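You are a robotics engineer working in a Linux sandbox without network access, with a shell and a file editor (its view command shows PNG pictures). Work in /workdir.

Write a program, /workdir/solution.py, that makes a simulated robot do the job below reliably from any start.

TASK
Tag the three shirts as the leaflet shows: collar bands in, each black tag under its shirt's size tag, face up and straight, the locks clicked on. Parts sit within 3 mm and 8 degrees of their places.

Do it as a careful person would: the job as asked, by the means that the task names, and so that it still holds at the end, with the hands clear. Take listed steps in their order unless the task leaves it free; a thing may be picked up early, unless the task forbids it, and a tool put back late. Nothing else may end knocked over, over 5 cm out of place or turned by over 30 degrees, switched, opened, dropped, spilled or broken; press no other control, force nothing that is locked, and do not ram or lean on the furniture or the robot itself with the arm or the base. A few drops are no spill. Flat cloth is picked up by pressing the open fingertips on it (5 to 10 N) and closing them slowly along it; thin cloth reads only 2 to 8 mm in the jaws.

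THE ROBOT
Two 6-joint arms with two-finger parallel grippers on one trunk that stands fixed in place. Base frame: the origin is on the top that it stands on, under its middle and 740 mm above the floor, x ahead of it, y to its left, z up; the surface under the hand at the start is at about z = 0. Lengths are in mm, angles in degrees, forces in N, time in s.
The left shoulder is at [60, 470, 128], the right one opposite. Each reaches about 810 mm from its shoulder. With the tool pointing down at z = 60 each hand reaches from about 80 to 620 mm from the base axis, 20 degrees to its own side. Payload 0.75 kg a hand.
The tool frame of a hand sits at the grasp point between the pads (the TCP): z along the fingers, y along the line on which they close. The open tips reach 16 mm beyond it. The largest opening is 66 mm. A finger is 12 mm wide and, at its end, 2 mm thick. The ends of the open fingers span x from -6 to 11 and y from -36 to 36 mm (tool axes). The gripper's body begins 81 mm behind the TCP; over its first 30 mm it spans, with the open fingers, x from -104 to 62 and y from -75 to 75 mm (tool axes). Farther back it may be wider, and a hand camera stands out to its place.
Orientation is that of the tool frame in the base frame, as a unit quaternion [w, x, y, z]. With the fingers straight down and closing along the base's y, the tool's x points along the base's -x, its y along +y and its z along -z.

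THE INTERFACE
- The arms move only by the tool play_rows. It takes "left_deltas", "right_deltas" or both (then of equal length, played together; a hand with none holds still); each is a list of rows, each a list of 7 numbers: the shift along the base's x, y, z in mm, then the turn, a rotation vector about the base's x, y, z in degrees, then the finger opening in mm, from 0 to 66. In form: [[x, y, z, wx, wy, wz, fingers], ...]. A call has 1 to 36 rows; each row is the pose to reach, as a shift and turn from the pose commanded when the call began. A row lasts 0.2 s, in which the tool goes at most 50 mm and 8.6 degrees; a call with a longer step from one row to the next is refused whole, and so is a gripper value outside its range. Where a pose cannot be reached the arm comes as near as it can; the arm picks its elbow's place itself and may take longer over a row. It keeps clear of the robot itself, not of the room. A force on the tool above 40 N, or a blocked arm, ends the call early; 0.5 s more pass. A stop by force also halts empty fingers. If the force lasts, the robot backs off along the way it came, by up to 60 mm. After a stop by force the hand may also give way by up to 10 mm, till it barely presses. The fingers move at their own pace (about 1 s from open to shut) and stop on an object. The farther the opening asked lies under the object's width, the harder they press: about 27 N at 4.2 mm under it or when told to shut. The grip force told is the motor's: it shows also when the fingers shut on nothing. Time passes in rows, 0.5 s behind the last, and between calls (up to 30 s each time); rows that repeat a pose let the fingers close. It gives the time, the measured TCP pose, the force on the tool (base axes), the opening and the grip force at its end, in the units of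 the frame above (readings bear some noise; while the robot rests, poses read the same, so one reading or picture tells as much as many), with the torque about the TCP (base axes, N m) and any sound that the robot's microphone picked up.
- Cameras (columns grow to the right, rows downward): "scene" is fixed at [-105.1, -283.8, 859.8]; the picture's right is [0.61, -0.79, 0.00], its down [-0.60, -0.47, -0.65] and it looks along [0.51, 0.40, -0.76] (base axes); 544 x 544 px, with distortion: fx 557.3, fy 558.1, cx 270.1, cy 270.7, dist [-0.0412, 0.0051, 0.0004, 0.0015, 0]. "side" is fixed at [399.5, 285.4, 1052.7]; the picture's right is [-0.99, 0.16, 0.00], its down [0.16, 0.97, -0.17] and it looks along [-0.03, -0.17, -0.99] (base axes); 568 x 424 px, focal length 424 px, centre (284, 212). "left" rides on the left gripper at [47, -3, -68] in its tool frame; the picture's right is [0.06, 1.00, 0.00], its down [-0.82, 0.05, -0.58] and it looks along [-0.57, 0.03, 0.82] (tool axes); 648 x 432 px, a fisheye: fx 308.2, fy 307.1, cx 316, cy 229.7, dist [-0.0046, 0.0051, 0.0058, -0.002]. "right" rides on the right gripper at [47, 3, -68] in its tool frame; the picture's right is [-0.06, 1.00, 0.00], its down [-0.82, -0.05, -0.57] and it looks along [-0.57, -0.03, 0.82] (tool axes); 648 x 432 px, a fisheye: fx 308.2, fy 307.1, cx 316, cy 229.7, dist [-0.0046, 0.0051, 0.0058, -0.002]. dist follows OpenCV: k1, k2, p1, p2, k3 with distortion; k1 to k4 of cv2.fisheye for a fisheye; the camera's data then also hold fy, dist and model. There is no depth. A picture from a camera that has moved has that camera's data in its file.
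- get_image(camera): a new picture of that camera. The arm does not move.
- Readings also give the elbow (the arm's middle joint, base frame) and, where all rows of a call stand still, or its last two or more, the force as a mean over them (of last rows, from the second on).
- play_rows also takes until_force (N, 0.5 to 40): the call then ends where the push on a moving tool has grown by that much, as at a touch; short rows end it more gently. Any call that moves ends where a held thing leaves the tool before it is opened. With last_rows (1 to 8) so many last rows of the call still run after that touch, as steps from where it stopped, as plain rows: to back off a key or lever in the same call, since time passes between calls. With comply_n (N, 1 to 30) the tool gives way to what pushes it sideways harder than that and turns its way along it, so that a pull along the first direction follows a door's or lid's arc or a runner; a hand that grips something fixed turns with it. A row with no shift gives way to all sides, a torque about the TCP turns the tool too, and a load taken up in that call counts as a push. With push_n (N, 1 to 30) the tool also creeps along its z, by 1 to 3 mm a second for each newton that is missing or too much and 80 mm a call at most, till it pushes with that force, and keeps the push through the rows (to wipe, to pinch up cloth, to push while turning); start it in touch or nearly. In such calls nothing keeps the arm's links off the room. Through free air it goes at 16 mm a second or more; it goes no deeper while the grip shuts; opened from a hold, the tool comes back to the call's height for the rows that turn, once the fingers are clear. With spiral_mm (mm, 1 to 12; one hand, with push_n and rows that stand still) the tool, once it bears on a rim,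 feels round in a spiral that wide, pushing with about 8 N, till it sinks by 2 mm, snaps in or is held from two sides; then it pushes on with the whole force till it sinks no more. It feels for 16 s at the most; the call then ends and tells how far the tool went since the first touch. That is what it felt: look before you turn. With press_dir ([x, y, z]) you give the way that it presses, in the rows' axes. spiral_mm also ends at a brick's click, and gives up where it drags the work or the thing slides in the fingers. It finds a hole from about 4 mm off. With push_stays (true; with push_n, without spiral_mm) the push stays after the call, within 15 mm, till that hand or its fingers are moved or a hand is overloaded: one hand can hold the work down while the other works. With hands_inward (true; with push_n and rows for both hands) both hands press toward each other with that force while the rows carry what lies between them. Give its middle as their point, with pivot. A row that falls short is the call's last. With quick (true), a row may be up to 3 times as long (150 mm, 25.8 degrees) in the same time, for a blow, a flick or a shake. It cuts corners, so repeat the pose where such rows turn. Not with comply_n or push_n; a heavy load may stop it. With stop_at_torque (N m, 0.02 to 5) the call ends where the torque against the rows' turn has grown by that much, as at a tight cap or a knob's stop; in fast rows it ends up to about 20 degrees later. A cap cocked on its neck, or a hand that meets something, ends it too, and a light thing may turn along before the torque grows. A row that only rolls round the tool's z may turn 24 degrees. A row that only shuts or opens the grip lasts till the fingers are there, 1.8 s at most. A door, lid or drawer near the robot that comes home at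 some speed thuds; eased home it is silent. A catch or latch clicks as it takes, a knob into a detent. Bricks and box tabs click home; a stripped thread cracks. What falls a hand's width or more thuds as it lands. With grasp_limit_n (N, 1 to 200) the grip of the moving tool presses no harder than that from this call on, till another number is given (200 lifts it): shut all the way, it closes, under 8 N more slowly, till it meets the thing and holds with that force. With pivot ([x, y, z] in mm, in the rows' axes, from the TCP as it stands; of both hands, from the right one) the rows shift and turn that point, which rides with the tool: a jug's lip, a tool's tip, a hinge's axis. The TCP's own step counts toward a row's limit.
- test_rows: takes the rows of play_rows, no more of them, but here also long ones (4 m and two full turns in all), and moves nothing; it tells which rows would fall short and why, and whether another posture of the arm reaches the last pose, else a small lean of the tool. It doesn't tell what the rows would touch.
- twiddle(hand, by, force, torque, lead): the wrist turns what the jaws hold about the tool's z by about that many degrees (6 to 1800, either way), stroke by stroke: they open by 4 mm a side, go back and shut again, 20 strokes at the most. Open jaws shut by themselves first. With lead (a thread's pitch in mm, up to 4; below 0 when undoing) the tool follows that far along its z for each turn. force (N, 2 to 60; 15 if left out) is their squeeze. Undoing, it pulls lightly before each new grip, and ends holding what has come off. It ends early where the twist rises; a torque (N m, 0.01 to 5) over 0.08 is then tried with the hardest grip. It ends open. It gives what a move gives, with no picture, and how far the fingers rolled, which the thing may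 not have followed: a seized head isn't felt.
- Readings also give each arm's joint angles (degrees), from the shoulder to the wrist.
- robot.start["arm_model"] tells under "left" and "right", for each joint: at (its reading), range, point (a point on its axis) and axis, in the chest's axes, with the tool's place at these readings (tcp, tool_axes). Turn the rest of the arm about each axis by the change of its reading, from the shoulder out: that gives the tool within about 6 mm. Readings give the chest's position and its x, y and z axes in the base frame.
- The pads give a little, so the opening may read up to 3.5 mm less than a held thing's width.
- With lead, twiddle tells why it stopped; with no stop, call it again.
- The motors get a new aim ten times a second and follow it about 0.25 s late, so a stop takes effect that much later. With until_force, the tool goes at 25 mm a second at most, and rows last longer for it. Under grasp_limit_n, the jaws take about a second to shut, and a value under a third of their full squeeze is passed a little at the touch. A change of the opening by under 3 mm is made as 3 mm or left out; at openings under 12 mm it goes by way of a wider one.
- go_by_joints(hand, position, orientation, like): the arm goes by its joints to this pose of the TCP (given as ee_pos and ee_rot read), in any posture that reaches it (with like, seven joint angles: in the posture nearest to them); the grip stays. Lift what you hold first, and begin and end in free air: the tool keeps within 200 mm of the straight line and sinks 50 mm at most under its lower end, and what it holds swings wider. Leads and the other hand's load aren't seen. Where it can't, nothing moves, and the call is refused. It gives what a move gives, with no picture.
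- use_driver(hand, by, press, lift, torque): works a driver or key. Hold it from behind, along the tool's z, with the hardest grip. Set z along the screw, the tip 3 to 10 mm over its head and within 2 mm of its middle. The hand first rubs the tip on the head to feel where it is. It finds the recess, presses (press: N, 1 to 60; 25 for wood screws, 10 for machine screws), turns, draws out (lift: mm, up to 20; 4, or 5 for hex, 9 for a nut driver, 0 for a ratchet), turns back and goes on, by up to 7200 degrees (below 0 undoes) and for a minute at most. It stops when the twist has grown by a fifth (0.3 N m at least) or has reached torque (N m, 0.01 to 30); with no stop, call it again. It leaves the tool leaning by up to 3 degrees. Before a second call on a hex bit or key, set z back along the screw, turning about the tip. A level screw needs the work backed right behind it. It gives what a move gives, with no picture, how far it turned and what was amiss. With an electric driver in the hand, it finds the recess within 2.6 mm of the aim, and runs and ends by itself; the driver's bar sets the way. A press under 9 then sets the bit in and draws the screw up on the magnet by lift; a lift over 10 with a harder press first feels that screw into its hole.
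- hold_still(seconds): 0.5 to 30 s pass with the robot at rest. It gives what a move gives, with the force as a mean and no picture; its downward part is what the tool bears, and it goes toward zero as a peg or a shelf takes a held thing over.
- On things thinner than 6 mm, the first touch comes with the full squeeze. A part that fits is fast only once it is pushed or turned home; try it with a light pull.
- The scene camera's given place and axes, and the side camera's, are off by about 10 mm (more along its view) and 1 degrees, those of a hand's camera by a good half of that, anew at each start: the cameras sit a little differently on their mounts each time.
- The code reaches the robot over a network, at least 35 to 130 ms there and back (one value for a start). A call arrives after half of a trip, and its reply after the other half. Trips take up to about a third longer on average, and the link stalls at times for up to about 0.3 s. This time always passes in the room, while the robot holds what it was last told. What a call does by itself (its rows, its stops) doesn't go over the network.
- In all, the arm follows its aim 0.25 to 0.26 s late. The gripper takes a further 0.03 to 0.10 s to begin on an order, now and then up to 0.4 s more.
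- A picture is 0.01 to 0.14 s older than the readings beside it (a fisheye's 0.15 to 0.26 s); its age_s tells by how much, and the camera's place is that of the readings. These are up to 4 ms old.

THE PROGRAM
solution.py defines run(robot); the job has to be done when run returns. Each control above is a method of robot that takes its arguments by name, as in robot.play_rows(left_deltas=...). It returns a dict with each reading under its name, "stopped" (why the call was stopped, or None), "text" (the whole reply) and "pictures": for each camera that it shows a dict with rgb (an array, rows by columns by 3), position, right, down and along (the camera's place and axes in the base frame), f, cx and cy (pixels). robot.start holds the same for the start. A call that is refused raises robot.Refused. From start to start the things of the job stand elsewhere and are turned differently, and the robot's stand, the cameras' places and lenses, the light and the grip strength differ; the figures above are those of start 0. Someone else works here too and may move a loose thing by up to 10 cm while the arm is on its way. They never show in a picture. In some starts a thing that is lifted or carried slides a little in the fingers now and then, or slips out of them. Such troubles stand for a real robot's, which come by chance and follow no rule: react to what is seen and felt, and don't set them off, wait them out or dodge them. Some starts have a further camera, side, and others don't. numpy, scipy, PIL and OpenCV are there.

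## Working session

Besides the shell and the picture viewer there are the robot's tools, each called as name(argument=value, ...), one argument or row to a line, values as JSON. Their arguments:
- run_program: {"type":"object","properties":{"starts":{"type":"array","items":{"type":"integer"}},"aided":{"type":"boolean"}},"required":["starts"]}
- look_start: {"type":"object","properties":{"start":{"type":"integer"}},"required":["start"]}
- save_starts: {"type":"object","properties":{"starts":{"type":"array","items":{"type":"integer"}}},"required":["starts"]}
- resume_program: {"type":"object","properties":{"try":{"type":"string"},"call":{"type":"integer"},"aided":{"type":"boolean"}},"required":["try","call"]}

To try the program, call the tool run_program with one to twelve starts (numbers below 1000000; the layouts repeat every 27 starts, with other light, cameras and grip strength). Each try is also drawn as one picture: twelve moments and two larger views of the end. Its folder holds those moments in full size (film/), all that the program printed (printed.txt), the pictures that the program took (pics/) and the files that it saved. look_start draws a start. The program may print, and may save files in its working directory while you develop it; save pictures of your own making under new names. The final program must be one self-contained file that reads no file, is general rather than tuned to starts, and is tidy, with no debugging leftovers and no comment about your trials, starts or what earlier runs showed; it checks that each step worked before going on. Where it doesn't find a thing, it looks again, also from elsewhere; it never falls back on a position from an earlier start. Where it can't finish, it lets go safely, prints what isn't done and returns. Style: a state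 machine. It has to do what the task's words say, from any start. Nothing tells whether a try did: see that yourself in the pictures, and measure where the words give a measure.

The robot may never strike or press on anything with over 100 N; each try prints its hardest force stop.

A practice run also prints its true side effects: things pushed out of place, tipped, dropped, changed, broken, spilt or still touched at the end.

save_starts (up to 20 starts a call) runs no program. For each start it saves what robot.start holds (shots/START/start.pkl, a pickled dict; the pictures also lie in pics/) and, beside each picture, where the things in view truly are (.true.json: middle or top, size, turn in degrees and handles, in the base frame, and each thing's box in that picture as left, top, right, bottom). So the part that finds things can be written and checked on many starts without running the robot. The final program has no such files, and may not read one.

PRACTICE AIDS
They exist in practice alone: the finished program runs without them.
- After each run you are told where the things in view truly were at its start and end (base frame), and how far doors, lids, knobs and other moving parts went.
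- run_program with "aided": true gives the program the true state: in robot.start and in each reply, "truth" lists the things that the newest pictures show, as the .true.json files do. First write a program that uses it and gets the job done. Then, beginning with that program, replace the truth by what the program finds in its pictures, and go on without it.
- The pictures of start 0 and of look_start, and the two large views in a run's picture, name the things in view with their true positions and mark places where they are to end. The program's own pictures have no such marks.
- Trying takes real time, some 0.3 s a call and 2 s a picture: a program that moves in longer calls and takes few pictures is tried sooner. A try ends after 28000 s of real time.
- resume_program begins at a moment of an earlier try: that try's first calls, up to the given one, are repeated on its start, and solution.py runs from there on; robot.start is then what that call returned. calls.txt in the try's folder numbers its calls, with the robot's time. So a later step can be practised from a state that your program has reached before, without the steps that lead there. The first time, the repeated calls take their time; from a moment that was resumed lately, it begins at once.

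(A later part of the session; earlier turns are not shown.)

run_program(
  starts=[7,8,9,10,11,12],
  aided=true,
)

```text
start 7: the program ran to its end; ended at 905 s after 490 calls; force stops 0; side effects: none; picture: runs/028_start7/film.png
truly, at the start (base frame, mm): shirt board middle [267.0, 82.0, 20.0], turned -95.0 degrees; collar band middle [230.0, 497.0, 10.0], turned -106.0 degrees; black hang tag middle [488.0, 364.0, 14.0], turned -89.0 degrees; size six tag middle [492.0, 118.0, 14.0], turned -89.0 degrees; collar band middle [311.0, 468.0, 10.0], turned -94.0 degrees; black hang tag middle [489.0, 200.0, 14.0], turned -89.0 degrees; size four tag middle [495.0, -46.0, 14.0], turned -89.0 degrees; collar band middle [417.0, 478.0, 10.0], turned -63.0 degrees; black hang tag middle [491.0, 36.0, 14.0], turned -89.0 degrees; size eight tag middle [489.0, 282.0, 14.0], turned -89.0 degrees; tag lock middle [513.0, -126.0, 12.0], turned 91.0 degrees; tag lock middle [477.0, -169.0, 12.0], turned 91.0 degrees; tag lock middle [514.0, -210.0, 12.0], turned 91.0 degrees; tag rack middle [493.0, 84.0, 7.0], turned -89.0 degrees; thumb nut middle [310.0, -425.0, 7.0], turned 90.0 degrees; eyelet middle [370.0, -425.0, 8.0], turned 90.0 degrees
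truly, at the end (base frame, mm): shirt board middle [268.0, 82.0, 20.0], turned -95.0 degrees; collar band middle [369.0, 286.0, 32.0], turned -95.0 degrees; black hang tag middle [285.0, 294.0, 25.0], turned -95.0 degrees; size six tag middle [292.0, 295.0, 25.0], turned -95.0 degrees; collar band middle [332.0, -137.0, 32.0], turned -95.0 degrees; black hang tag middle [267.0, 83.0, 25.0], turned -95.0 degrees; size four tag middle [275.0, 82.0, 25.0], turned -95.0 degrees; collar band middle [351.0, 75.0, 32.0], turned -96.0 degrees; black hang tag middle [249.0, -129.0, 25.0], turned -96.0 degrees; size eight tag middle [252.0, -131.0, 25.0], turned -95.0 degrees; tag lock middle [323.0, 291.0, 35.0], turned 78.0 degrees; tag lock middle [305.0, 79.0, 35.0], turned 89.0 degrees; tag lock middle [286.0, -133.0, 35.0], turned 85.0 degrees; thumb nut middle [310.0, -425.0, 7.0], turned 90.0 degrees; thumb nut middle [250.0, -425.0, 7.0], turned 90.0 degrees; eyelet middle [370.0, -425.0, 8.0], turned 90.0 degrees
Setback: the lock did not click
Setback: the lock did not click
Setback: the lock did not click

start 8: the program ran to its end; ended at 999 s after 529 calls; force stops 1, the hardest at 45 N; side effects: none; picture: runs/028_start8/film.png
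truly, at the start (base frame, mm): shirt board middle [290.0, 27.0, 20.0], turned -93.0 degrees; collar band middle [193.0, 462.0, 10.0], turned -105.0 degrees; black hang tag middle [518.0, 396.0, 14.0], turned -92.0 degrees; size six tag middle [512.0, 150.0, 14.0], turned -92.0 degrees; collar band middle [315.0, 428.0, 10.0], turned -114.0 degrees; black hang tag middle [513.0, 232.0, 14.0], turned -92.0 degrees; size four tag middle [509.0, -14.0, 14.0], turned -92.0 degrees; collar band middle [401.0, 480.0, 10.0], turned -84.0 degrees; black hang tag middle [507.0, 68.0, 14.0], turned -92.0 degrees; size eight tag middle [515.0, 314.0, 14.0], turned -92.0 degrees; tag lock middle [523.0, -94.0, 12.0], turned 88.0 degrees; tag lock middle [486.0, -135.0, 12.0], turned 88.0 degrees; tag lock middle [521.0, -178.0, 12.0], turned 88.0 degrees; tag rack middle [512.0, 116.0, 7.0], turned -92.0 degrees; tagging leaflet middle [689.0, 152.0, 133.0], turned -89.0 degrees; thumb nut middle [310.0, -425.0, 7.0], turned 90.0 degrees
truly, at the end (base frame, mm): shirt board middle [290.0, 28.0, 20.0], turned -93.0 degrees; collar band middle [374.0, 22.0, 32.0], turned -94.0 degrees; black hang tag middle [303.0, 241.0, 25.0], turned -94.0 degrees; size six tag middle [310.0, 239.0, 25.0], turned -93.0 degrees; collar band middle [361.0, -188.0, 32.0], turned -94.0 degrees; black hang tag middle [291.0, 28.0, 25.0], turned -93.0 degrees; size four tag middle [298.0, 27.0, 25.0], turned -93.0 degrees; collar band middle [386.0, 235.0, 32.0], turned -93.0 degrees; black hang tag middle [277.0, -185.0, 25.0], turned -94.0 degrees; size eight tag middle [283.0, -185.0, 25.0], turned -94.0 degrees; tag lock middle [340.0, 238.0, 35.0], turned 75.0 degrees; tag lock middle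 [327.0, 26.0, 35.0], turned 84.0 degrees; tag lock middle [315.0, -187.0, 35.0], turned 61.0 degrees; thumb nut middle [310.0, -425.0, 7.0], turned 90.0 degrees; thumb nut middle [250.0, -425.0, 7.0], turned 90.0 degrees; eyelet middle [370.0, -425.0, 8.0], turned 90.0 degrees
Setback: the left arm was stopped: stopped in row 3 (left hand): the force on the tool passed its limit at 45 N (the readings are from after the stop); the commanded pose is now the measured one
Setback: the lock did not click
Setback: the lock did not click
Setback: the lock did not click

start 9: the program ran to its end; ended at 1087 s after 574 calls; force stops 2, the hardest at 49 N; side effects: none; picture: runs/028_start9/film.png
truly, at the start (base frame, mm): shirt board middle [265.0, 51.0, 20.0], turned -88.0 degrees; collar band middle [196.0, 497.0, 10.0], turned -90.0 degrees; black hang tag middle [487.0, 374.0, 14.0], turned -90.0 degrees; size six tag middle [490.0, 128.0, 14.0], turned -90.0 degrees; collar band middle [293.0, 480.0, 10.0], turned -99.0 degrees; black hang tag middle [488.0, 210.0, 14.0], turned -90.0 degrees; size four tag middle [493.0, -36.0, 14.0], turned -90.0 degrees; collar band middle [374.0, 439.0, 10.0], turned -93.0 degrees; black hang tag middle [489.0, 46.0, 14.0], turned -90.0 degrees; size eight tag middle [487.0, 292.0, 14.0], turned -90.0 degrees; tag lock middle [511.0, -116.0, 12.0], turned 90.0 degrees; tag lock middle [475.0, -158.0, 12.0], turned 90.0 degrees; tag lock middle [511.0, -200.0, 12.0], turned 90.0 degrees; tag rack middle [492.0, 94.0, 7.0], turned -90.0 degrees; thumb nut middle [250.0, -425.0, 7.0], turned 90.0 degrees; thumb nut middle [310.0, -425.0, 7.0], turned 90.0 degrees
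truly, at the end (base frame, mm): shirt board middle [265.0, 51.0, 20.0], turned -88.0 degrees; collar band middle [341.0, 266.0, 32.0], turned -89.0 degrees; black hang tag middle [258.0, 264.0, 25.0], turned -88.0 degrees; size six tag middle [264.0, 264.0, 25.0], turned -88.0 degrees; collar band middle [348.0, 53.0, 32.0], turned -89.0 degrees; black hang tag middle [265.0, 52.0, 25.0], turned -88.0 degrees; size four tag middle [273.0, 52.0, 25.0], turned -88.0 degrees; collar band middle [356.0, -158.0, 32.0], turned -89.0 degrees; black hang tag middle [271.0, -162.0, 25.0], turned -88.0 degrees; size eight tag middle [276.0, -162.0, 25.0], turned -88.0 degrees; tag lock middle [295.0, 265.0, 35.0], turned 113.0 degrees; tag lock middle [289.0, 41.0, 32.0], turned -49.0 degrees; tag lock middle [309.0, -160.0, 35.0], turned 46.0 degrees; thumb nut middle [310.0, -425.0, 7.0], turned 90.0 degrees; thumb nut middle [250.0, -425.0, 7.0], turned 90.0 degrees; eyelet middle [370.0, -425.0, 8.0], turned 90.0 degrees
Setback: the lock is not where it was
Setback: the left arm was stopped: stopped in row 3 (left hand): the force on the tool passed its limit at 42 N (the readings are from after the stop); the commanded pose is now the measured one
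Setback: the lock did not click
The lock does not sit on shirt 4.
Setback: the right arm was stopped: stopped in row 3 (right hand): the force on the tool passed its limit at 49 N (the readings are from after the stop); the commanded pose is now the measured one
Setback: the lock is not where it was
Setback: the lock is not where it was
Setback: no lock is in sight and in reach

start 10: the program ran to its end; ended at 1141 s after 626 calls; force stops 0; side effects: none; picture: runs/028_start10/film.png
truly, at the start (base frame, mm): shirt board middle [259.0, 51.0, 20.0], turned -86.0 degrees; collar band middle [206.0, 444.0, 10.0], turned -105.0 degrees; black hang tag middle [473.0, 354.0, 14.0], turned -89.0 degrees; size six tag middle [480.0, 108.0, 14.0], turned -89.0 degrees; collar band middle [325.0, 471.0, 10.0], turned -98.0 degrees; black hang tag middle [476.0, 190.0, 14.0], turned -89.0 degrees; size four tag middle [486.0, -56.0, 14.0], turned -89.0 degrees; collar band middle [466.0, 467.0, 10.0], turned -81.0 degrees; black hang tag middle [480.0, 26.0, 14.0], turned -89.0 degrees; size eight tag middle [475.0, 272.0, 14.0], turned -89.0 degrees; tag lock middle [505.0, -135.0, 12.0], turned 91.0 degrees; tag lock middle [469.0, -178.0, 12.0], turned 91.0 degrees; tag lock middle [506.0, -219.0, 12.0], turned 91.0 degrees; tag rack middle [482.0, 74.0, 7.0], turned -89.0 degrees; tagging leaflet middle [682.0, 136.0, 133.0], turned -88.0 degrees; thumb nut middle [310.0, -425.0, 7.0], turned 90.0 degrees
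truly, at the end (base frame, mm): shirt board middle [259.0, 51.0, 20.0], turned -86.0 degrees; collar band middle [356.0, -155.0, 32.0], turned -86.0 degrees; black hang tag middle [244.0, 264.0, 25.0], turned -86.0 degrees; size six tag middle [250.0, 265.0, 25.0], turned -86.0 degrees; collar band middle [328.0, 269.0, 32.0], turned -87.0 degrees; black hang tag middle [259.0, 52.0, 25.0], turned -86.0 degrees; size four tag middle [266.0, 52.0, 25.0], turned -86.0 degrees; collar band middle [341.0, 57.0, 32.0], turned -86.0 degrees; black hang tag middle [272.0, -162.0, 25.0], turned -86.0 degrees; size eight tag middle [276.0, -160.0, 25.0], turned -86.0 degrees; tag lock middle [252.0, 34.0, 32.0], turned 44.0 degrees; tag lock middle [310.0, -159.0, 35.0], turned 95.0 degrees; thumb nut middle [310.0, -425.0, 7.0], turned 90.0 degrees; thumb nut middle [250.0, -425.0, 7.0], turned 90.0 degrees; eyelet middle [370.0, -425.0, 8.0], turned 90.0 degrees; eyelet middle [415.0, -425.0, 8.0], turned 90.0 degrees
Setback: the lock did not click
The lock does not sit on shirt 4.
Setback: no lock is in sight and in reach
Setback: no lock is in sight and in reach
Setback: no lock is in sight and in reach
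Setback: no lock is in sight and in reach
Setback: no lock is in sight and in reach
Setback: no lock is in sight and in reach
Setback: no lock is in sight and in reach
Setback: no lock is in sight and in reach

start 11: the program ran to its end; ended at 154 s after 99 calls; force stops 0; side effects: none; picture: runs/028_start11/film.png
truly, at the start (base frame, mm): shirt board middle [290.0, 74.0, 20.0], turned -91.0 degrees; collar band middle [197.0, 474.0, 10.0], turned -109.0 degrees; black hang tag middle [486.0, 286.0, 14.0], turned -88.0 degrees; size six tag middle [495.0, 40.0, 14.0], turned -88.0 degrees; collar band middle [327.0, 496.0, 10.0], turned -94.0 degrees; black hang tag middle [490.0, 122.0, 14.0], turned -88.0 degrees; size four tag middle [501.0, -123.0, 14.0], turned -88.0 degrees; collar band middle [450.0, 467.0, 10.0], turned -83.0 degrees; black hang tag middle [495.0, -42.0, 14.0], turned -88.0 degrees; size eight tag middle [488.0, 204.0, 14.0], turned -88.0 degrees; tag lock middle [520.0, -203.0, 12.0], turned 92.0 degrees; tag lock middle [486.0, -246.0, 12.0], turned 92.0 degrees; tag lock middle [523.0, -287.0, 12.0], turned 92.0 degrees; tag rack middle [497.0, 7.0, 7.0], turned -88.0 degrees; thumb nut middle [310.0, -425.0, 7.0], turned 90.0 degrees; eyelet middle [370.0, -425.0, 8.0], turned 90.0 degrees
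truly, at the end (base frame, mm): shirt board middle [290.0, 74.0, 20.0], turned -91.0 degrees; collar band middle [373.0, 72.0, 32.0], turned -92.0 degrees; black hang tag middle [486.0, 286.0, 14.0], turned -88.0 degrees; size six tag middle [495.0, 40.0, 14.0], turned -88.0 degrees; collar band middle [327.0, 496.0, 10.0], turned -94.0 degrees; black hang tag middle [490.0, 122.0, 14.0], turned -88.0 degrees; size four tag middle [501.0, -123.0, 14.0], turned -88.0 degrees; collar band middle [271.0, -137.0, 34.0], turned -91.0 degrees; black hang tag middle [495.0, -42.0, 14.0], turned -88.0 degrees; size eight tag middle [488.0, 204.0, 14.0], turned -88.0 degrees; tag lock middle [520.0, -203.0, 12.0], turned 92.0 degrees; tag lock middle [486.0, -246.0, 12.0], turned 92.0 degrees; tag lock middle [523.0, -287.0, 12.0], turned 92.0 degrees; thumb nut middle [310.0, -425.0, 7.0], turned 90.0 degrees; thumb nut middle [250.0, -425.0, 7.0], turned 90.0 degrees; eyelet middle [370.0, -425.0, 8.0], turned 90.0 degrees
Setback: the left arm cannot reach [ 375. -110.   77.]
Setback: the left arm cannot reach [ 376. -110.   76.]
Setback: the left arm cannot reach [ 375. -110.   76.]
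Setback: the left arm cannot reach [ 376. -110.   76.]
Setback: the left arm cannot reach [ 375. -111.   75.]
Setback: the left arm cannot reach [ 376. -111.   75.]
Setback: the left arm cannot reach [ 376. -111.   76.]
Setback: the left arm cannot reach [ 376. -111.   75.]

start 12: the program ran to its end; ended at 831 s after 464 calls; force stops 1, the hardest at 40 N; side effects: none; picture: runs/028_start12/film.png
truly, at the start (base frame, mm): shirt board middle [307.0, 53.0, 20.0], turned -89.0 degrees; collar band middle [196.0, 461.0, 10.0], turned -67.0 degrees; black hang tag middle [503.0, 469.0, 14.0], turned -89.0 degrees; size six tag middle [509.0, 223.0, 14.0], turned -89.0 degrees; collar band middle [317.0, 500.0, 10.0], turned -106.0 degrees; black hang tag middle [506.0, 305.0, 14.0], turned -89.0 degrees; size four tag middle [514.0, 59.0, 14.0], turned -89.0 degrees; collar band middle [399.0, 477.0, 10.0], turned -89.0 degrees; black hang tag middle [508.0, 141.0, 14.0], turned -89.0 degrees; size eight tag middle [504.0, 387.0, 14.0], turned -89.0 degrees; tag lock middle [532.0, -20.0, 12.0], turned 91.0 degrees; tag lock middle [497.0, -63.0, 12.0], turned 91.0 degrees; tag lock middle [534.0, -104.0, 12.0], turned 91.0 degrees; tag rack middle [511.0, 189.0, 7.0], turned -89.0 degrees; tagging leaflet middle [678.0, 45.0, 133.0], turned -89.0 degrees
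truly, at the end (base frame, mm): shirt board middle [307.0, 53.0, 20.0], turned -89.0 degrees; collar band middle [392.0, -159.0, 32.0], turned -90.0 degrees; black hang tag middle [303.0, 267.0, 25.0], turned -89.0 degrees; size six tag middle [309.0, 266.0, 25.0], turned -89.0 degrees; collar band middle [386.0, 267.0, 32.0], turned -89.0 degrees; black hang tag middle [307.0, 53.0, 25.0], turned -89.0 degrees; size four tag middle [314.0, 53.0, 25.0], turned -90.0 degrees; collar band middle [390.0, 54.0, 32.0], turned -90.0 degrees; black hang tag middle [309.0, -160.0, 25.0], turned -89.0 degrees; size eight tag middle [314.0, -159.0, 25.0], turned -89.0 degrees; tag lock middle [341.0, 267.0, 35.0], turned 74.0 degrees; tag lock middle [344.0, 54.0, 35.0], turned 93.0 degrees; tag lock middle [346.0, -159.0, 35.0], turned 91.0 degrees; thumb nut middle [310.0, -425.0, 7.0], turned 90.0 degrees; thumb nut middle [250.0, -425.0, 7.0], turned 90.0 degrees; eyelet middle [370.0, -425.0, 8.0], turned 90.0 degrees
Setback: the right arm was stopped: stopped in row 4 (right hand): the force on the tool passed its limit at 40 N (the readings are from after the stop); the commanded pose is now the measured one
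```

```bash
cd /workdir && wc -l src/*.py && cat src/a_base.py src/b_arm.py
```

```text
  110 src/a_base.py
  206 src/b_arm.py
  349 src/c_view.py
   54 src/d_calib.py
  100 src/e_parts.py
  405 src/f_job.py
 1224 total
"""Tags three folded shirts: collar bands, black tags, size tags and locks, in the leaflet's order.

Everything is found with the hand cameras, by fitting outlines of known size to the edges in their
pictures. Poses are 4x4 matrices in the base frame (mm). A hand's pose is that of the point between
its fingertips, with x away from its camera, y along the jaws and z up the fingers.
"""
import collections
import itertools
import math

import cv2
import numpy as np
from scipy.optimize import linear_sum_assignment


# ---------------------------------------------------------------- geometry

def turn(vector):
    """Rotation matrix of a rotation vector in radians."""
    return cv2.Rodrigues(np.asarray(vector, float))[0]


def turn_vector(rotation):
    return cv2.Rodrigues(np.ascontiguousarray(rotation))[0].ravel()


def about_y(angle):
    return turn([0, angle, 0])


def about_z(angle):
    return turn([0, 0, angle])


def rigid(position, rotation):
    pose = np.eye(4)
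    pose[:3, :3], pose[:3, 3] = rotation, position
    return pose


def place(x=0.0, y=0.0, z=0.0, yaw=0.0, lean=0.0):
    """A pose turned by yaw, whose downward axis leans forward by lean (degrees)."""
    return rigid([x, y, z], about_z(math.radians(yaw)) @ about_y(-math.radians(lean)))


def shifted(pose, x=0.0, y=0.0, z=0.0):
    return rigid(pose[:3, 3] + [x, y, z], pose[:3, :3])


def at_height(pose, z):
    return shifted(pose, z=z - pose[2, 3])


def variations(xs=(0,), ys=(0,), zs=(0,), rolls=(0,), leans=(0,), yaws=(0,)):
    """Every combination of these shifts (mm) and turns (degrees), as poses."""
    turns = [turn(np.radians([roll, -lean, yaw])) for roll, lean, yaw in itertools.product(rolls, leans, yaws)]
    return np.array([rigid(shift, rotation) for shift in itertools.product(xs, ys, zs) for rotation in turns])


def inverse(pose):
    return rigid(-pose[:3, :3].T @ pose[:3, 3], pose[:3, :3].T)


def carry(pose, points):
    return np.asarray(points, float) @ pose[:3, :3].T + pose[:3, 3]


def yaw_of(pose):
    return math.degrees(math.atan2(-pose[0, 1], pose[1, 1]))


def tilt_of(pose):
    return math.degrees(math.acos(min(1.0, pose[2, 2])))


def levelled(pose):
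    return place(*pose[:3, 3], yaw_of(pose))


def wrap(angle, period=360.0):
    return (angle + period / 2) % period - period / 2


def apart(a, b):
    """Horizontal distance between two poses."""
    return float(np.linalg.norm(a[:2, 3] - b[:2, 3]))


def unit(vectors):
    return vectors / (np.linalg.norm(vectors, axis=-1, keepdims=True) + 1e-12)


def nearest_rotation(matrix):
    u, _, v = np.linalg.svd(matrix)
    return u @ v


def from_quaternion(quaternion):
    w, *axis = quaternion
    return turn(unit(np.array(axis, float)) * 2 * math.atan2(np.linalg.norm(axis), w))


def to_quaternion(rotation):
    vector = turn_vector(rotation)
    half = np.linalg.norm(vector) / 2
    return [math.cos(half), *(unit(vector) * math.sin(half)).tolist()]


class Setback(Exception):
    """A step did not work out; the state machine decides what to try next."""


# ---------------------------------------------------------------- the arms

SHOULDER = {"left": np.array([60.0, 470.0, 128.0]), "right": np.array([60.0, -470.0, 128.0])}
UPPER_ARM, FOREARM, WRIST_TO_TCP = np.array([59.55, 0.0, 300.05]), 300.0, 199.75
TIP_IN_TOOL = rigid([5.0, 0.0, 16.0], np.diag([-1.0, 1.0, -1.0]))
JOINT_LOW = np.radians([-170, -100, 28, -170, 15, -170])
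JOINT_HIGH = np.radians([170, 67, 172, 170, 122, 170])
SAG = np.radians([[0, -0.51, -0.27, 0, 0, 0], [0, -1.81, -0.45, 0, 0, 0]])  # arm drawn in, arm stretched out
FRICTION = np.radians([[0.16, 0.67, 0.46, 0.13, 0.19, 0.14], [0.16, 1.43, 0.24, 0.13, 0.19, 0.14]])
LEAST_STEP = np.radians([0.04, 0.05, 0.05, 0.08, 0.08, 0.15])
OPEN, REST_ROWS, CRUISE = 66.0, 3, 62.0


def forward(side, joints):
    """The tool pose at these joint angles."""
    upper = about_z(joints[0]) @ about_y(joints[1])
    lower = upper @ about_y(joints[2])
    tool = lower @ about_z(joints[3]) @ about_y(joints[4]) @ about_z(joints[5])
    return rigid(SHOULDER[side] + upper @ UPPER_ARM + lower[:, 2] * FOREARM + tool[:, 2] * WRIST_TO_TCP, tool)


def joints_for(side, tool):
    """Joint angles for a tool pose, elbow up; beyond its reach the arm comes out straight."""
    wrist = tool[:3, 3] - WRIST_TO_TCP * tool[:3, 2] - SHOULDER[side]
    upper, offset = np.linalg.norm(UPPER_ARM), math.atan2(UPPER_ARM[0], UPPER_ARM[2])
    bend = math.acos(np.clip((wrist @ wrist - upper ** 2 - FOREARM ** 2) / (2 * upper * FOREARM), -1, 1))
    waist = math.atan2(wrist[1], wrist[0])
    shoulder = (math.atan2(math.hypot(wrist[0], wrist[1]), wrist[2]) - offset
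                - math.atan2(FOREARM * math.sin(bend), upper + FOREARM * math.cos(bend)))
    rest = (about_z(waist) @ about_y(shoulder + bend + offset)).T @ tool[:3, :3]
    return np.array([waist, shoulder, bend + offset, math.atan2(rest[1, 2], rest[0, 2]),
                     math.acos(np.clip(rest[2, 2], -1, 1)), math.atan2(rest[2, 1], -rest[2, 0])])


class Hand:
    """One arm with its gripper and camera. It learns its joints' friction and its readings' errors."""

    def __init__(self, robot, side):
        self.robot, self.side = robot, side
        self.read(robot.start)
        self.aim = self.tool.copy()
        self.opening, self.heard, self.anchored = OPEN, "", False
        self.trim = np.zeros((2, 6))
        self.offsets = np.zeros(6)
        self.cleared = {}
        self.mount = inverse(self.pose) @ camera_pose(robot.start["pictures"][side])

    def read(self, reply):
        side = self.side
        self.tool = rigid(reply[side + "_ee_pos"], from_quaternion(reply[side + "_ee_rot"]))
        self.joints = joints_for(side, self.tool)
        self.gap = reply[side + "_finger_gap"]
        self.force = np.array(reply[side + "_contact_force"], float)
        self.reply = reply

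    def pose_at(self, joints):
        return forward(self.side, joints + self.offsets) @ TIP_IN_TOOL

    @property
    def pose(self):
        return self.pose_at(self.joints)

    def solve(self, pose):
        return joints_for(self.side, pose @ inverse(TIP_IN_TOOL)) - self.offsets

    def leeway(self, pose):
        """How many degrees the tightest joint has left at this pose."""
        joints = self.solve(pose)
        return math.degrees(min(*(joints - JOINT_LOW), *(JOINT_HIGH - joints)))

    def is_clear(self, pose):
        """Whether the hand keeps off the arm's own foot at this pose, with some room to spare."""
        inward = SHOULDER[self.side][:2] - pose[:2, 3]
        if not 105 < np.linalg.norm(inward) < 200:
            return np.linalg.norm(inward) > 105
        key = pose.round(1).tobytes()
        if key not in self.cleared:
            nearer = shifted(pose, *3 * unit(inward))
            rows = self.rows([self.solve(shifted(nearer, z=100)), self.solve(nearer)])
            self.cleared[key] = "fall short" not in self.robot.test_rows(**rows)["text"]
        return self.cleared[key]

    def reaches(self, pose, leeway):
        """Whether the hand can come down to this pose with so many degrees left in every joint."""
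        return self.leeway(pose) > leeway and self.leeway(shifted(pose, z=35)) > leeway and self.is_clear(pose)

    def rows(self, path):
        aims = [forward(self.side, joints) for joints in path]
        rows = [[*(aim[:3, 3] - self.aim[:3, 3]), *np.degrees(turn_vector(aim[:3, :3] @ self.aim[:3, :3].T)), self.opening]
                for aim in aims]
        return {self.side + "_deltas": np.array(rows).tolist()}

    def play(self, path, **options):
        """Commands the joint angles in path, one row each."""
        self.read(self.robot.play_rows(**self.rows(path), **options))
        self.heard += self.reply.get("heard") or ""
        if self.reply["stopped"]:
            self.aim, self.anchored = self.tool.copy(), False
            raise Setback(f"the {self.side} arm was stopped: {self.reply['stopped']}")
        self.aim = forward(self.side, path[-1])

    def anchor(self, rise):
        """Rises by an absolute command, so that the commanded pose is known exactly."""
        aim = self.within_reach(shifted(self.pose, z=rise))
        aim = forward(self.side, np.clip(self.solve(aim), JOINT_LOW, JOINT_HIGH))
        self.read(self.robot.go_by_joints(hand=self.side, position=aim[:3, 3].tolist(), orientation=to_quaternion(aim[:3, :3]),
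                                          like=self.reply[self.side + "_joint angles"]))
        self.aim, self.anchored = aim, True

    def withdraw(self):
        """Rises out of whatever the fingers are among, also after a stop."""
        if not self.anchored:
            self.play([self.solve(self.within_reach(shifted(self.pose, z=rise))) for rise in (4, 8, 14, 20, 26, 26)])
            self.anchor(15)
        if self.pose[2, 3] < CRUISE + 10:
            self.move(self.within_reach(at_height(self.pose, CRUISE + 15)), 10)

    def lead(self, joints, heading):
        """How far the commands must lie ahead of these joint angles, for weight and for friction."""
        tool = forward(self.side, joints)
        wrist = tool[:3, 3] - WRIST_TO_TCP * tool[:3, 2] - SHOULDER[self.side]
        stretch = (math.hypot(wrist[0], wrist[1]) - 200) / 400
        blend = np.array([1 - stretch, stretch])
        return blend @ SAG + self.trim[0] + heading * (blend @ FRICTION + self.trim[1])

    def follow(self, waypoints, pressing=False):
        """Goes through joint angles, leading each joint by its friction, eases off, and learns from where it ends."""
        path, last, heading = [joints_for(self.side, self.aim)], self.joints, np.zeros(6)
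        for joints in waypoints:
            moving = np.abs(joints - last) > LEAST_STEP
            heading = np.where(moving, np.sign(joints - last), heading)
            if len(path) == 1 and not pressing:
                path.append(last + self.lead(last, 0.7 * heading))
            last = np.where(moving, joints, last)
            path.append(last + self.lead(last, heading))
        rows = []
        for a, b in zip(path, path[1:]):
            step = inverse(forward(self.side, a)) @ forward(self.side, b)
            count = math.ceil(max(np.linalg.norm(step[:3, 3]) / 45, np.linalg.norm(turn_vector(step[:3, :3])) / 0.135, 1))
            rows += [a + (b - a) * k / count for k in range(1, count + 1)]
        rows += rows[-1:] * REST_ROWS
        if not pressing:
            rows += [last + self.lead(last, 0)] * REST_ROWS
        for first in range(0, len(rows), 30):
            self.play(rows[first:first + 30])
        if not pressing:
            if np.linalg.norm(self.tool[:3, 3] - forward(self.side, last)[:3, 3]) > 25:
                self.anchored = False
                raise Setback(f"the {self.side} arm did not get where it was sent")
            miss = np.clip(last - self.joints, -0.008, 0.008) * (heading != 0)
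            self.trim = 0.95 * self.trim + np.array([0.2 * miss, 0.1 * miss * heading])

    def move(self, goal, step=35.0, pressing=False):
        """A straight move, in rows of about step mm."""
        if self.leeway(goal) < -4:
            raise Setback(f"the {self.side} arm cannot reach {np.round(goal[:3, 3])}")
        start = self.pose
        shift, yaw = goal[:3, 3] - start[:3, 3], wrap(yaw_of(goal) - yaw_of(start))
        sweep = np.degrees(self.solve(goal) - self.joints)
        yaw += 360 * round((sweep[0] - sweep[5] - yaw) / 360)
        rest = turn_vector(start[:3, :3].T @ about_z(-math.radians(yaw)) @ goal[:3, :3])
        count = math.ceil(max(np.linalg.norm(shift) / step, math.hypot(yaw, np.degrees(np.linalg.norm(rest))) / 7, 1))
        poses = [rigid(start[:3, 3] + shift * s, about_z(math.radians(yaw * s)) @ start[:3, :3] @ turn(rest * s))
                 for s in np.arange(1, count + 1) / count]
        self.follow([np.clip(self.solve(pose), JOINT_LOW - 0.07, JOINT_HIGH + 0.07) for pose in poses], pressing)

    def settle(self, goal, within=1.0, step=8.0):
        """Moves, and corrects until the readings put the fingertips within so many mm of the goal."""
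        for _ in range(5):
            self.move(goal, step)
            if apart(goal, self.pose) < within and abs(goal[2, 3] - self.pose[2, 3]) < 1.5 * within:
                return

    def travel(self, goal, hanging=0.0):
        """Goes up until clear of everything on the table, with what hangs below the fingers; across; down to the goal."""
        height = CRUISE + hanging
        if apart(self.pose, goal) > 30:
            if self.pose[2, 3] < height - 5:
                self.move(self.within_reach(at_height(self.pose, height)), 15)
            if goal[2, 3] < height - 5:
                self.move(self.within_reach(at_height(goal, height)))
        self.move(goal, 35 if goal[2, 3] >= height - 5 else 15)

    def within_reach(self, pose):
        """This pose, drawn toward the shoulder if it lies too far out."""
        inward = 4 * unit(SHOULDER[self.side][:2] - pose[:2, 3])
        while self.solve(pose)[2] < JOINT_LOW[2] and apart(pose, place(*SHOULDER[self.side])) > 200:
            pose = shifted(pose, *inward)
        return pose

    def grip(self, opening, limit=200.0):
        if opening != self.opening:
            self.opening = opening
            self.play([joints_for(self.side, self.aim)] * 3, grasp_limit_n=limit)

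    def picture(self):
        return dict(self.robot.get_image(camera=self.side)["pictures"][self.side], joints=self.joints, gap=self.gap)

    def view(self, picture):
        pose = self.pose_at(picture["joints"])
        return View(picture, pose @ self.mount, pose, picture["gap"])

    def look(self):
        return self.view(self.picture())
```

```bash
cd /workdir && cat src/f_job.py
```

```text
# ---------------------------------------------------------------- the job

PARK = {"left": place(300, 400, 170, 0, 5), "right": place(300, -290, 170, 0, 5)}
LOOKOUTS = {"right": [place(300, -250, 190, 20, 5), place(230, -110, 160, 0, 5), place(270, 20, 130, -15, 20),
                      place(400, -20, 130, 10, 28), place(420, -170, 110, 0, 25)],
            "left": [place(240, 60, 130, -15, 20), place(230, 240, 160, 0, 0), place(400, 130, 130, 0, 28), place(400, 330, 130, 0, 25),
                     place(430, 480, 160, 0, 15), place(290, 480, 170, 20, 0), place(230, 500, 170, 0, -22)]}
MOST_SETBACKS = 7


class Job:
    """The state machine: each state is a method that returns the next state."""

    def __init__(self, robot):
        self.robot = robot
        self.hands = {side: Hand(robot, side) for side in LOOKOUTS}
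        self.filter = OffsetFilter(self.hands.values())
        self.shirts, self.parts = {}, []
        self.part = self.leg = self.held = self.lost = None
        self.setbacks = self.surveys = 0

    def run(self):
        state = self.prepare
        while state:
            try:
                state = state()
            except (Setback, self.robot.Refused) as setback:
                print("Setback:", setback)
                self.setbacks += 1
                state = None if state == self.leave else self.recover if self.setbacks <= MOST_SETBACKS else self.leave

    def use(self, side):
        """This hand, with the other one out of its way."""
        for hand in self.hands.values():
            if hand.side != side and abs(hand.pose[1, 3]) < abs(PARK[hand.side][1, 3]) - 20:
                hand.travel(PARK[hand.side])
        return self.hands[side]

    # ---- seeing

    def see_shirt(self, hand, shirt, view):
        """Finds the shirt near where it was; what lies on it is left out of the picture."""
        for kind in shirt.wears:
            view.hide_part(kind, shirt.pose @ kind.seat, 9)
        fit = view.search(shirt.shape, shirt.pose, (1, 1, 1.5, 4, 4, 2.5), 3)
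        if not fit.has(35, 0.85):
            wider = view.search(shirt.shape, shirt.pose, (2, 2, 3, 8, 8, 5), 15, range(-6, 7, 3))
            fit = wider if wider.share > fit.share + 0.05 else fit
        note("shirt", shirt.size, fit, shirt.pose)
        if not fit.has(35, 0.72):
            raise Setback(f"shirt {shirt.size} is not where it was")
        shirt.pose = self.filter.learn(hand, view, shirt.size, fit)

    def see_part(self, hand, part, span):
        kind = part.kind
        fit = hand.look().search(kind.shape, part.pose, kind.loose, span, (-6, 0, 6) if span > 5 and kind is not LOCKS else (0,))
        note("part", kind.name, fit, part.pose)
        if not fit.has(20, 0.6):
            raise Setback(f"the {kind.name} is not where it was")
        part.pose = fit.pose

    def see_held(self, shape=None):
        """Measures how the part sits in the fingers; returns the picture with the part masked."""
        hand, kind = self.leg.hand, self.part.kind
        view, shape = hand.look(), shape or kind.held_shape
        fit = view.fit(shape, hand.pose @ self.held, kind.slide)
        if fit.share < 0.8:
            slid = view.best(shape, hand.pose @ kind.slides @ self.held, kind.slide)
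            fit = slid if slid.share > fit.share + 0.15 and slid.hits > fit.hits else fit
        note("held", kind.name, fit, hand.pose @ self.held)
        if not fit.has(*kind.held_plainly):
            raise Setback(f"the {kind.name} is not in the fingers as it should be")
        self.held = inverse(hand.pose) @ fit.pose
        view.hide_part(kind, fit.pose)
        return view

    def spot_shirts(self, hand, picture):
        """Notes the shirts that this picture shows well, anywhere in it."""
        view, found = hand.view(picture), []
        if self.held is not None:
            view.hide_part(self.part.kind, view.hand @ self.held)
        for guess in view.sweep(SHIRTS[4], SHIRT_TOP, range(-20, 21, 4), 6, 2.5):
            if apart(guess, view.pose) < 260 and all(apart(guess, pose) > 100 for pose in found):
                guess = view.fit(SHIRTS[4], guess, (3, 3, 3, 8, 8, 8), 9).pose
                size = view.hue(carry(guess, oval(STICKER, 12, 12, 16, BORDER)[0]))
                if size in SHIRTS:
                    shirt = self.shirts.get(size) or Shirt(size)
                    for kind in shirt.wears:
                        view.hide_part(kind, guess @ kind.seat, 9)
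                    fit = view.fit(shirt.shape, guess, (3, 3, 3, 8, 8, 8), 6)
                    note("spot shirt", size, fit, np.eye(4))
                    if fit.has(70, 0.85):
                        found.append(fit.pose)
                        shirt.pose = self.filter.learn(hand, view, size, fit)
                        self.shirts[size] = shirt

    def spot_parts(self, view, kind):
        """Notes the loose parts of this kind that this picture shows well."""
        for guess in view.sweep(kind.shape, kind.rest, kind.yaws, 16):
            if apart(guess, view.pose) > 300 or any(shirt.bears(guess) for shirt in self.shirts.values()):
                continue
            fit = view.fit(kind.shape, guess, (1, 1, kind.loose[2], 5, 5, 2), 4)
            if (fit.has(*kind.plainly) and view.shows(kind.shape, fit.pose)
                    and all(apart(fit.pose, part.pose) > 28 for part in self.parts if part.kind is kind)):
                note("spot", kind.name, fit, np.eye(4))
                self.parts.append(Part(kind, at_height(levelled(fit.pose), kind.rest)))

    # ---- planning

    def missing(self):
        """The kinds of which fewer parts have been seen than are still needed."""
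        needed = collections.Counter(kind for step in STEPS for kind in step.values())
        needed.subtract(kind for shirt in self.shirts.values() for kind in shirt.wears)
        needed.subtract(part.kind for part in self.parts)
        return list(+needed)

    def legs(self, kind, pose, overhanging, shirt, spot, final):
        """The ways in which one hand can take a part from this pose to this spot on the shirt."""
        for leeway, hand, grip in itertools.product((14, 6, 0), self.hands.values(), kind.grips(overhanging)):
            ends = [spot @ place(yaw=yaw) for yaw in kind.turns if abs(wrap(yaw + yaw_of(grip))) < 70]
            end = next((end for end in ends if hand.reaches(shirt.pose @ end @ grip, leeway)), None)
            for yaw in kind.turns if end is not None else ():
                start = pose @ place(yaw=yaw) @ grip
                if abs(yaw_of(start)) < 80 and hand.reaches(start, leeway):
                    yield Leg(hand, grip, place(yaw=yaw), shirt, end, final)

    def route(self, part, shirt):
        """The legs that bring the part to its seat on this shirt, by a stopover if no hand reaches both."""
        kind = part.kind
        direct = next(self.legs(kind, part.pose, part.shirt is not None, shirt, kind.seat, True), None)
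        if direct:
            return [direct]
        stops = sorted(((host, spot) for host in self.shirts.values() for spot in kind.stopovers),
                       key=lambda stop: abs((stop[0].pose @ stop[1])[1, 3]))
        for host, spot in stops[:4]:
            last = next(self.legs(kind, host.pose @ spot, True, shirt, kind.seat, True), None)
            first = last and next(self.legs(kind, part.pose, part.shirt is not None, host, spot, False), None)
            if first:
                return [first, last]
        return None

    # ---- the states

    def prepare(self):
        """Looks around with both hands, calibrates them by what they saw, and notes all shirts and parts."""
        for hand in self.hands.values():
            hand.anchor(50)
        pictures = {}
        for side, lookouts in LOOKOUTS.items():
            hand = self.use(side)
            hand.move(at_height(lookouts[0], 240))
            pictures[hand] = []
            for pose in lookouts:
                hand.move(pose)
                pictures[hand].append(hand.picture())
            fit = find_fingers(hand, pictures[hand])
            note("fingers", side, fit, np.eye(4))
            if fit.has(60, 0.7):
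                hand.mount = inverse(fit.pose) @ hand.mount
            for picture in pictures[hand]:
                self.spot_shirts(hand, picture)
        for hand in pictures:
            for picture in pictures[hand]:
                for kind in self.missing():
                    self.spot_parts(hand.view(picture), kind)
        return self.choose

    def survey(self):
        """Looks around again, first where something went missing, until all that is still needed has been seen."""
        self.surveys += 1
        aside = (0, 60, -60)[self.surveys % 3]
        lookouts = [(side, shifted(pose, y=aside)) for side in LOOKOUTS for pose in LOOKOUTS[side]]
        if self.lost is not None:
            x, y = self.lost[:2, 3]
            near = place(np.clip(x - 20, 250, 420), y, 150, 0, -15 if x < 280 else 5)
            lookouts = [(self.leg.hand.side, near)] + sorted(lookouts, key=lambda lookout: apart(lookout[1], self.lost))
        for side, pose in lookouts:
            hand = self.use(side)
            hand.travel(hand.within_reach(pose))
            picture = hand.picture()
            self.spot_shirts(hand, picture)
            for kind in self.missing():
                self.spot_parts(hand.view(picture), kind)
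            if len(self.shirts) == len(SHIRTS) and not self.missing():
                break
        return self.choose

    def choose(self):
        """Picks the next carry of the first step that is not yet done on all shirts."""
        self.leg = self.lost = None
        if len(self.shirts) < len(SHIRTS):
            raise Setback("not all shirts are in sight")
        for step in STEPS:
            waiting = [shirt for shirt in self.shirts.values() if step[shirt.size] not in shirt.wears]
            if not waiting:
                continue
            routes, costs = {}, np.full((len(self.parts), len(waiting)), 1e6)
            for (i, part), (j, shirt) in itertools.product(enumerate(self.parts), enumerate(waiting)):
                route = part.kind is step[shirt.size] and self.route(part, shirt)
                if route:
                    routes[i, j], costs[i, j] = route, 1000 * len(route) + apart(part.pose, shirt.pose) ** 2 / 1000
            pairs = [pair for pair in zip(*linear_sum_assignment(costs)) if pair in routes]
            if not pairs:
                self.parts = [part for part in self.parts if part.kind not in step.values()]
                raise Setback(f"no {step[waiting[0].size].name} is in sight and in reach")
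            pair = max(pairs, key=lambda pair: (self.parts[pair[0]].shirt is not None, len(routes[pair])))
            self.part, self.leg = self.parts[pair[0]], routes[pair][0]
            note("choose", self.part.kind.name, self.leg)
            return self.pick
        return self.leave

    def pick(self):
        part, kind, grip = self.part, self.part.kind, self.leg.turned @ self.leg.grip
        hand = self.use(self.leg.hand.side)
        hand.grip(OPEN)
        above = kind.headroom - grip[2, 3]
        hand.travel(hand.within_reach(shifted(part.pose @ grip, z=above + 45)))
        self.see_part(hand, part, 15)
        if not hand.reaches(part.pose @ grip, -1):
            return self.choose
        hand.move(shifted(part.pose @ grip, z=above), 15)
        self.see_part(hand, part, 3)
        hand.grip(kind.opening)
        hand.settle(part.pose @ grip, 1.0, 5)
        self.held = inverse(hand.pose) @ part.pose @ self.leg.turned
        hand.grip(0.0, kind.squeeze)
        note("gap", hand.gap)
        if not self.holds():
            raise Setback(f"the fingers missed the {kind.name}")
        hand.move(hand.within_reach(at_height(hand.pose, CRUISE + self.hanging())), 8)
        self.see_held()
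        return self.bring

    def holds(self):
        least, most = self.part.kind.gaps
        return self.held is not None and least < self.leg.hand.gap < most

    def hanging(self):
        """How far the held part reaches below the fingertips."""
        hand = self.leg.hand
        return max(0.0, hand.pose[2, 3] - carry(hand.pose @ self.held, np.vstack(self.part.kind.hulls))[:, 2].min())

    def over(self, rise, back=0.0):
        """The hand's pose that puts the held part so far above its spot."""
        leg = self.leg
        return leg.shirt.pose @ place(-back, 0, rise) @ leg.spot @ inverse(self.held)

    def bring(self):
        hand, leg, kind = self.leg.hand, self.leg, self.part.kind
        back = (leg.spot @ inverse(self.held))[0, 3] + 40
        hand.travel(hand.within_reach(self.over(42, back)), self.hanging())
        self.see_shirt(hand, leg.shirt, self.see_held())
        if not leg.final:
            return self.set_down
        return {BANDS: self.insert, LOCKS: self.cap}.get(kind, self.thread)

    def let_go(self):
        hand, kind = self.leg.hand, self.part.kind
        self.part.pose = hand.pose @ self.held
        hand.grip(kind.opening)
        self.held = None
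        hand.move(shifted(hand.pose, z=kind.headroom + 15), 5)
        hand.grip(OPEN)

    def set_down(self):
        hand, leg = self.leg.hand, self.leg
        hand.settle(self.over(8), 1.5, 15)
        self.see_held()
        hand.move(self.over(0.5 if self.part.kind in (BANDS, LOCKS) else 3), 2)
        self.let_go()
        self.part.pose, self.part.shirt = leg.shirt.pose @ leg.spot, leg.shirt
        return self.choose

    def insert(self):
        hand, leg = self.leg.hand, self.leg
        hand.move(self.over(40))
        hand.move(self.over(15), 8)
        self.see_shirt(hand, leg.shirt, self.see_held())
        hand.settle(self.over(13), 1.0)
        hand.move(self.over(5), 1.5)
        self.see_shirt(hand, leg.shirt, self.see_held(SEATED_BAND))
        note("band", inverse(leg.shirt.pose @ leg.spot) @ hand.pose @ self.held)
        hand.move(self.over(-0.5), 1.5)
        self.let_go()
        return self.check

    def thread(self):
        hand, leg = self.leg.hand, self.leg
        tip = PIN_HEIGHT - leg.spot[2, 3]
        for _ in range(4):
            hand.move(self.over(tip + 6), 8)
            self.see_shirt(hand, leg.shirt, self.see_held())
            hand.settle(self.over(tip + 3), 1.0)
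            hand.move(self.over(tip - 4), 1.5)
            self.see_shirt(hand, leg.shirt, self.see_held())
            hole = inverse(leg.shirt.pose) @ hand.pose @ self.held
            note("hole", hole)
            if hole[2, 3] < PIN_HEIGHT - 1.5:
                hand.move(self.over(tip - 7), 1.5)
                self.let_go()
                return self.check
        raise Setback(f"the {self.part.kind.name} does not go onto the pin")

    def cap(self):
        """Sets the lock over the pin."""
        hand, leg = self.leg.hand, self.leg
        tip = PIN_HEIGHT + LOCK_HEIGHT - leg.spot[2, 3]
        for _ in range(4):
            hand.move(self.over(tip + 5), 8)
            self.see_shirt(hand, leg.shirt, self.see_held())
            hand.settle(self.over(tip + 2), 0.8)
            hand.move(self.over(4), 1.5)
            lock = inverse(leg.shirt.pose @ leg.spot) @ hand.pose @ self.held
            note("cap", lock, hand.force)
            if lock[2, 3] < 6.5:
                hand.move(self.over(1.5), 1.5)
                self.let_go()
                return self.check
        raise Setback("the lock does not go over the pin")

    def press(self):
        """Presses on the lock's top with the shut fingers until it clicks."""
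        hand, leg = self.leg.hand, self.leg
        tips = shifted(leg.shirt.pose @ leg.spot @ rigid([0, 0, 0], leg.grip[:3, :3]) @ place(3.5), z=1.5)
        hand.grip(0.0)
        hand.move(shifted(tips, z=12), 12)
        hand.settle(shifted(tips, z=3), 1.0)
        hand.heard = ""
        try:
            for depth in np.arange(0, 42, 2.5):
                hand.move(shifted(tips, z=-depth), 50, pressing=True)
                note("press", depth, inverse(tips) @ hand.pose, hand.force, hand.heard)
                if "snap" in hand.heard or hand.force[2] > 34:
                    break
        finally:
            self.part.clicked = "snap" in hand.heard
        hand.move(hand.pose, pressing=True)
        hand.withdraw()
        hand.grip(OPEN)
        if not self.part.clicked:
            raise Setback("the lock did not click")
        return self.check

    def check(self):
        """Looks, with the hand clear, whether the part sits as it should."""
        hand, shirt, part, kind = self.leg.hand, self.leg.shirt, self.part, self.part.kind
        hand.travel(hand.within_reach(shirt.pose @ place(-30, 0, 60, 0, 15)))
        picture = hand.picture()
        view = hand.view(picture)
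        view.hide_part(kind, shirt.pose @ kind.seat, 9)
        self.see_shirt(hand, shirt, view)
        seat = shirt.pose @ kind.seat
        fit = hand.view(picture).search(kind.seated_shape, seat, kind.seated, 0 if kind is LOCKS else 5)
        note("check", kind.name, fit, seat)
        if not (fit.has(*kind.plainly) and kind.sits(inverse(seat) @ fit.pose)):
            print(f"The {kind.name} does not sit on shirt {shirt.size}.")
            return self.seek
        if kind is LOCKS and not part.clicked:
            return self.press
        shirt.wears.append(kind)
        self.parts.remove(part)
        self.setbacks = 0
        return self.choose

    def seek(self):
        hand, kind = self.leg.hand, self.part.kind
        self.lost = self.part.pose
        for back in (60, 10):
            hand.travel(hand.within_reach(place(self.lost[0, 3] - back, self.lost[1, 3], 110, 0, 10))); hand.look()
        note("lost", self.lost, now(kind.name.split()[0]))
        self.parts.remove(self.part)
        self.setbacks += 3
        return self.survey

    def recover(self):
        if self.leg is None:
            for hand in self.hands.values():
                hand.withdraw()
            return self.survey
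        hand, kind = self.leg.hand, self.part.kind
        hand.look()
        if self.holds():
            hand.withdraw()
            self.spot_shirts(hand, hand.picture())
            return self.bring
        if self.held is not None:
            self.part.pose, self.held = hand.pose @ self.held, None
        hand.grip(max(hand.opening, kind.opening))
        hand.withdraw()
        hand.grip(OPEN)
        if self.part not in self.parts:
            return self.survey
        return self.check if self.leg.final and apart(self.part.pose, self.leg.shirt.pose @ kind.seat) < 30 else self.seek

    def leave(self):
        for side, hand in self.hands.items():
            hand.grip(OPEN)
            hand.withdraw()
            hand.travel(PARK[side])


def run(robot):
    Job(robot).run()
```

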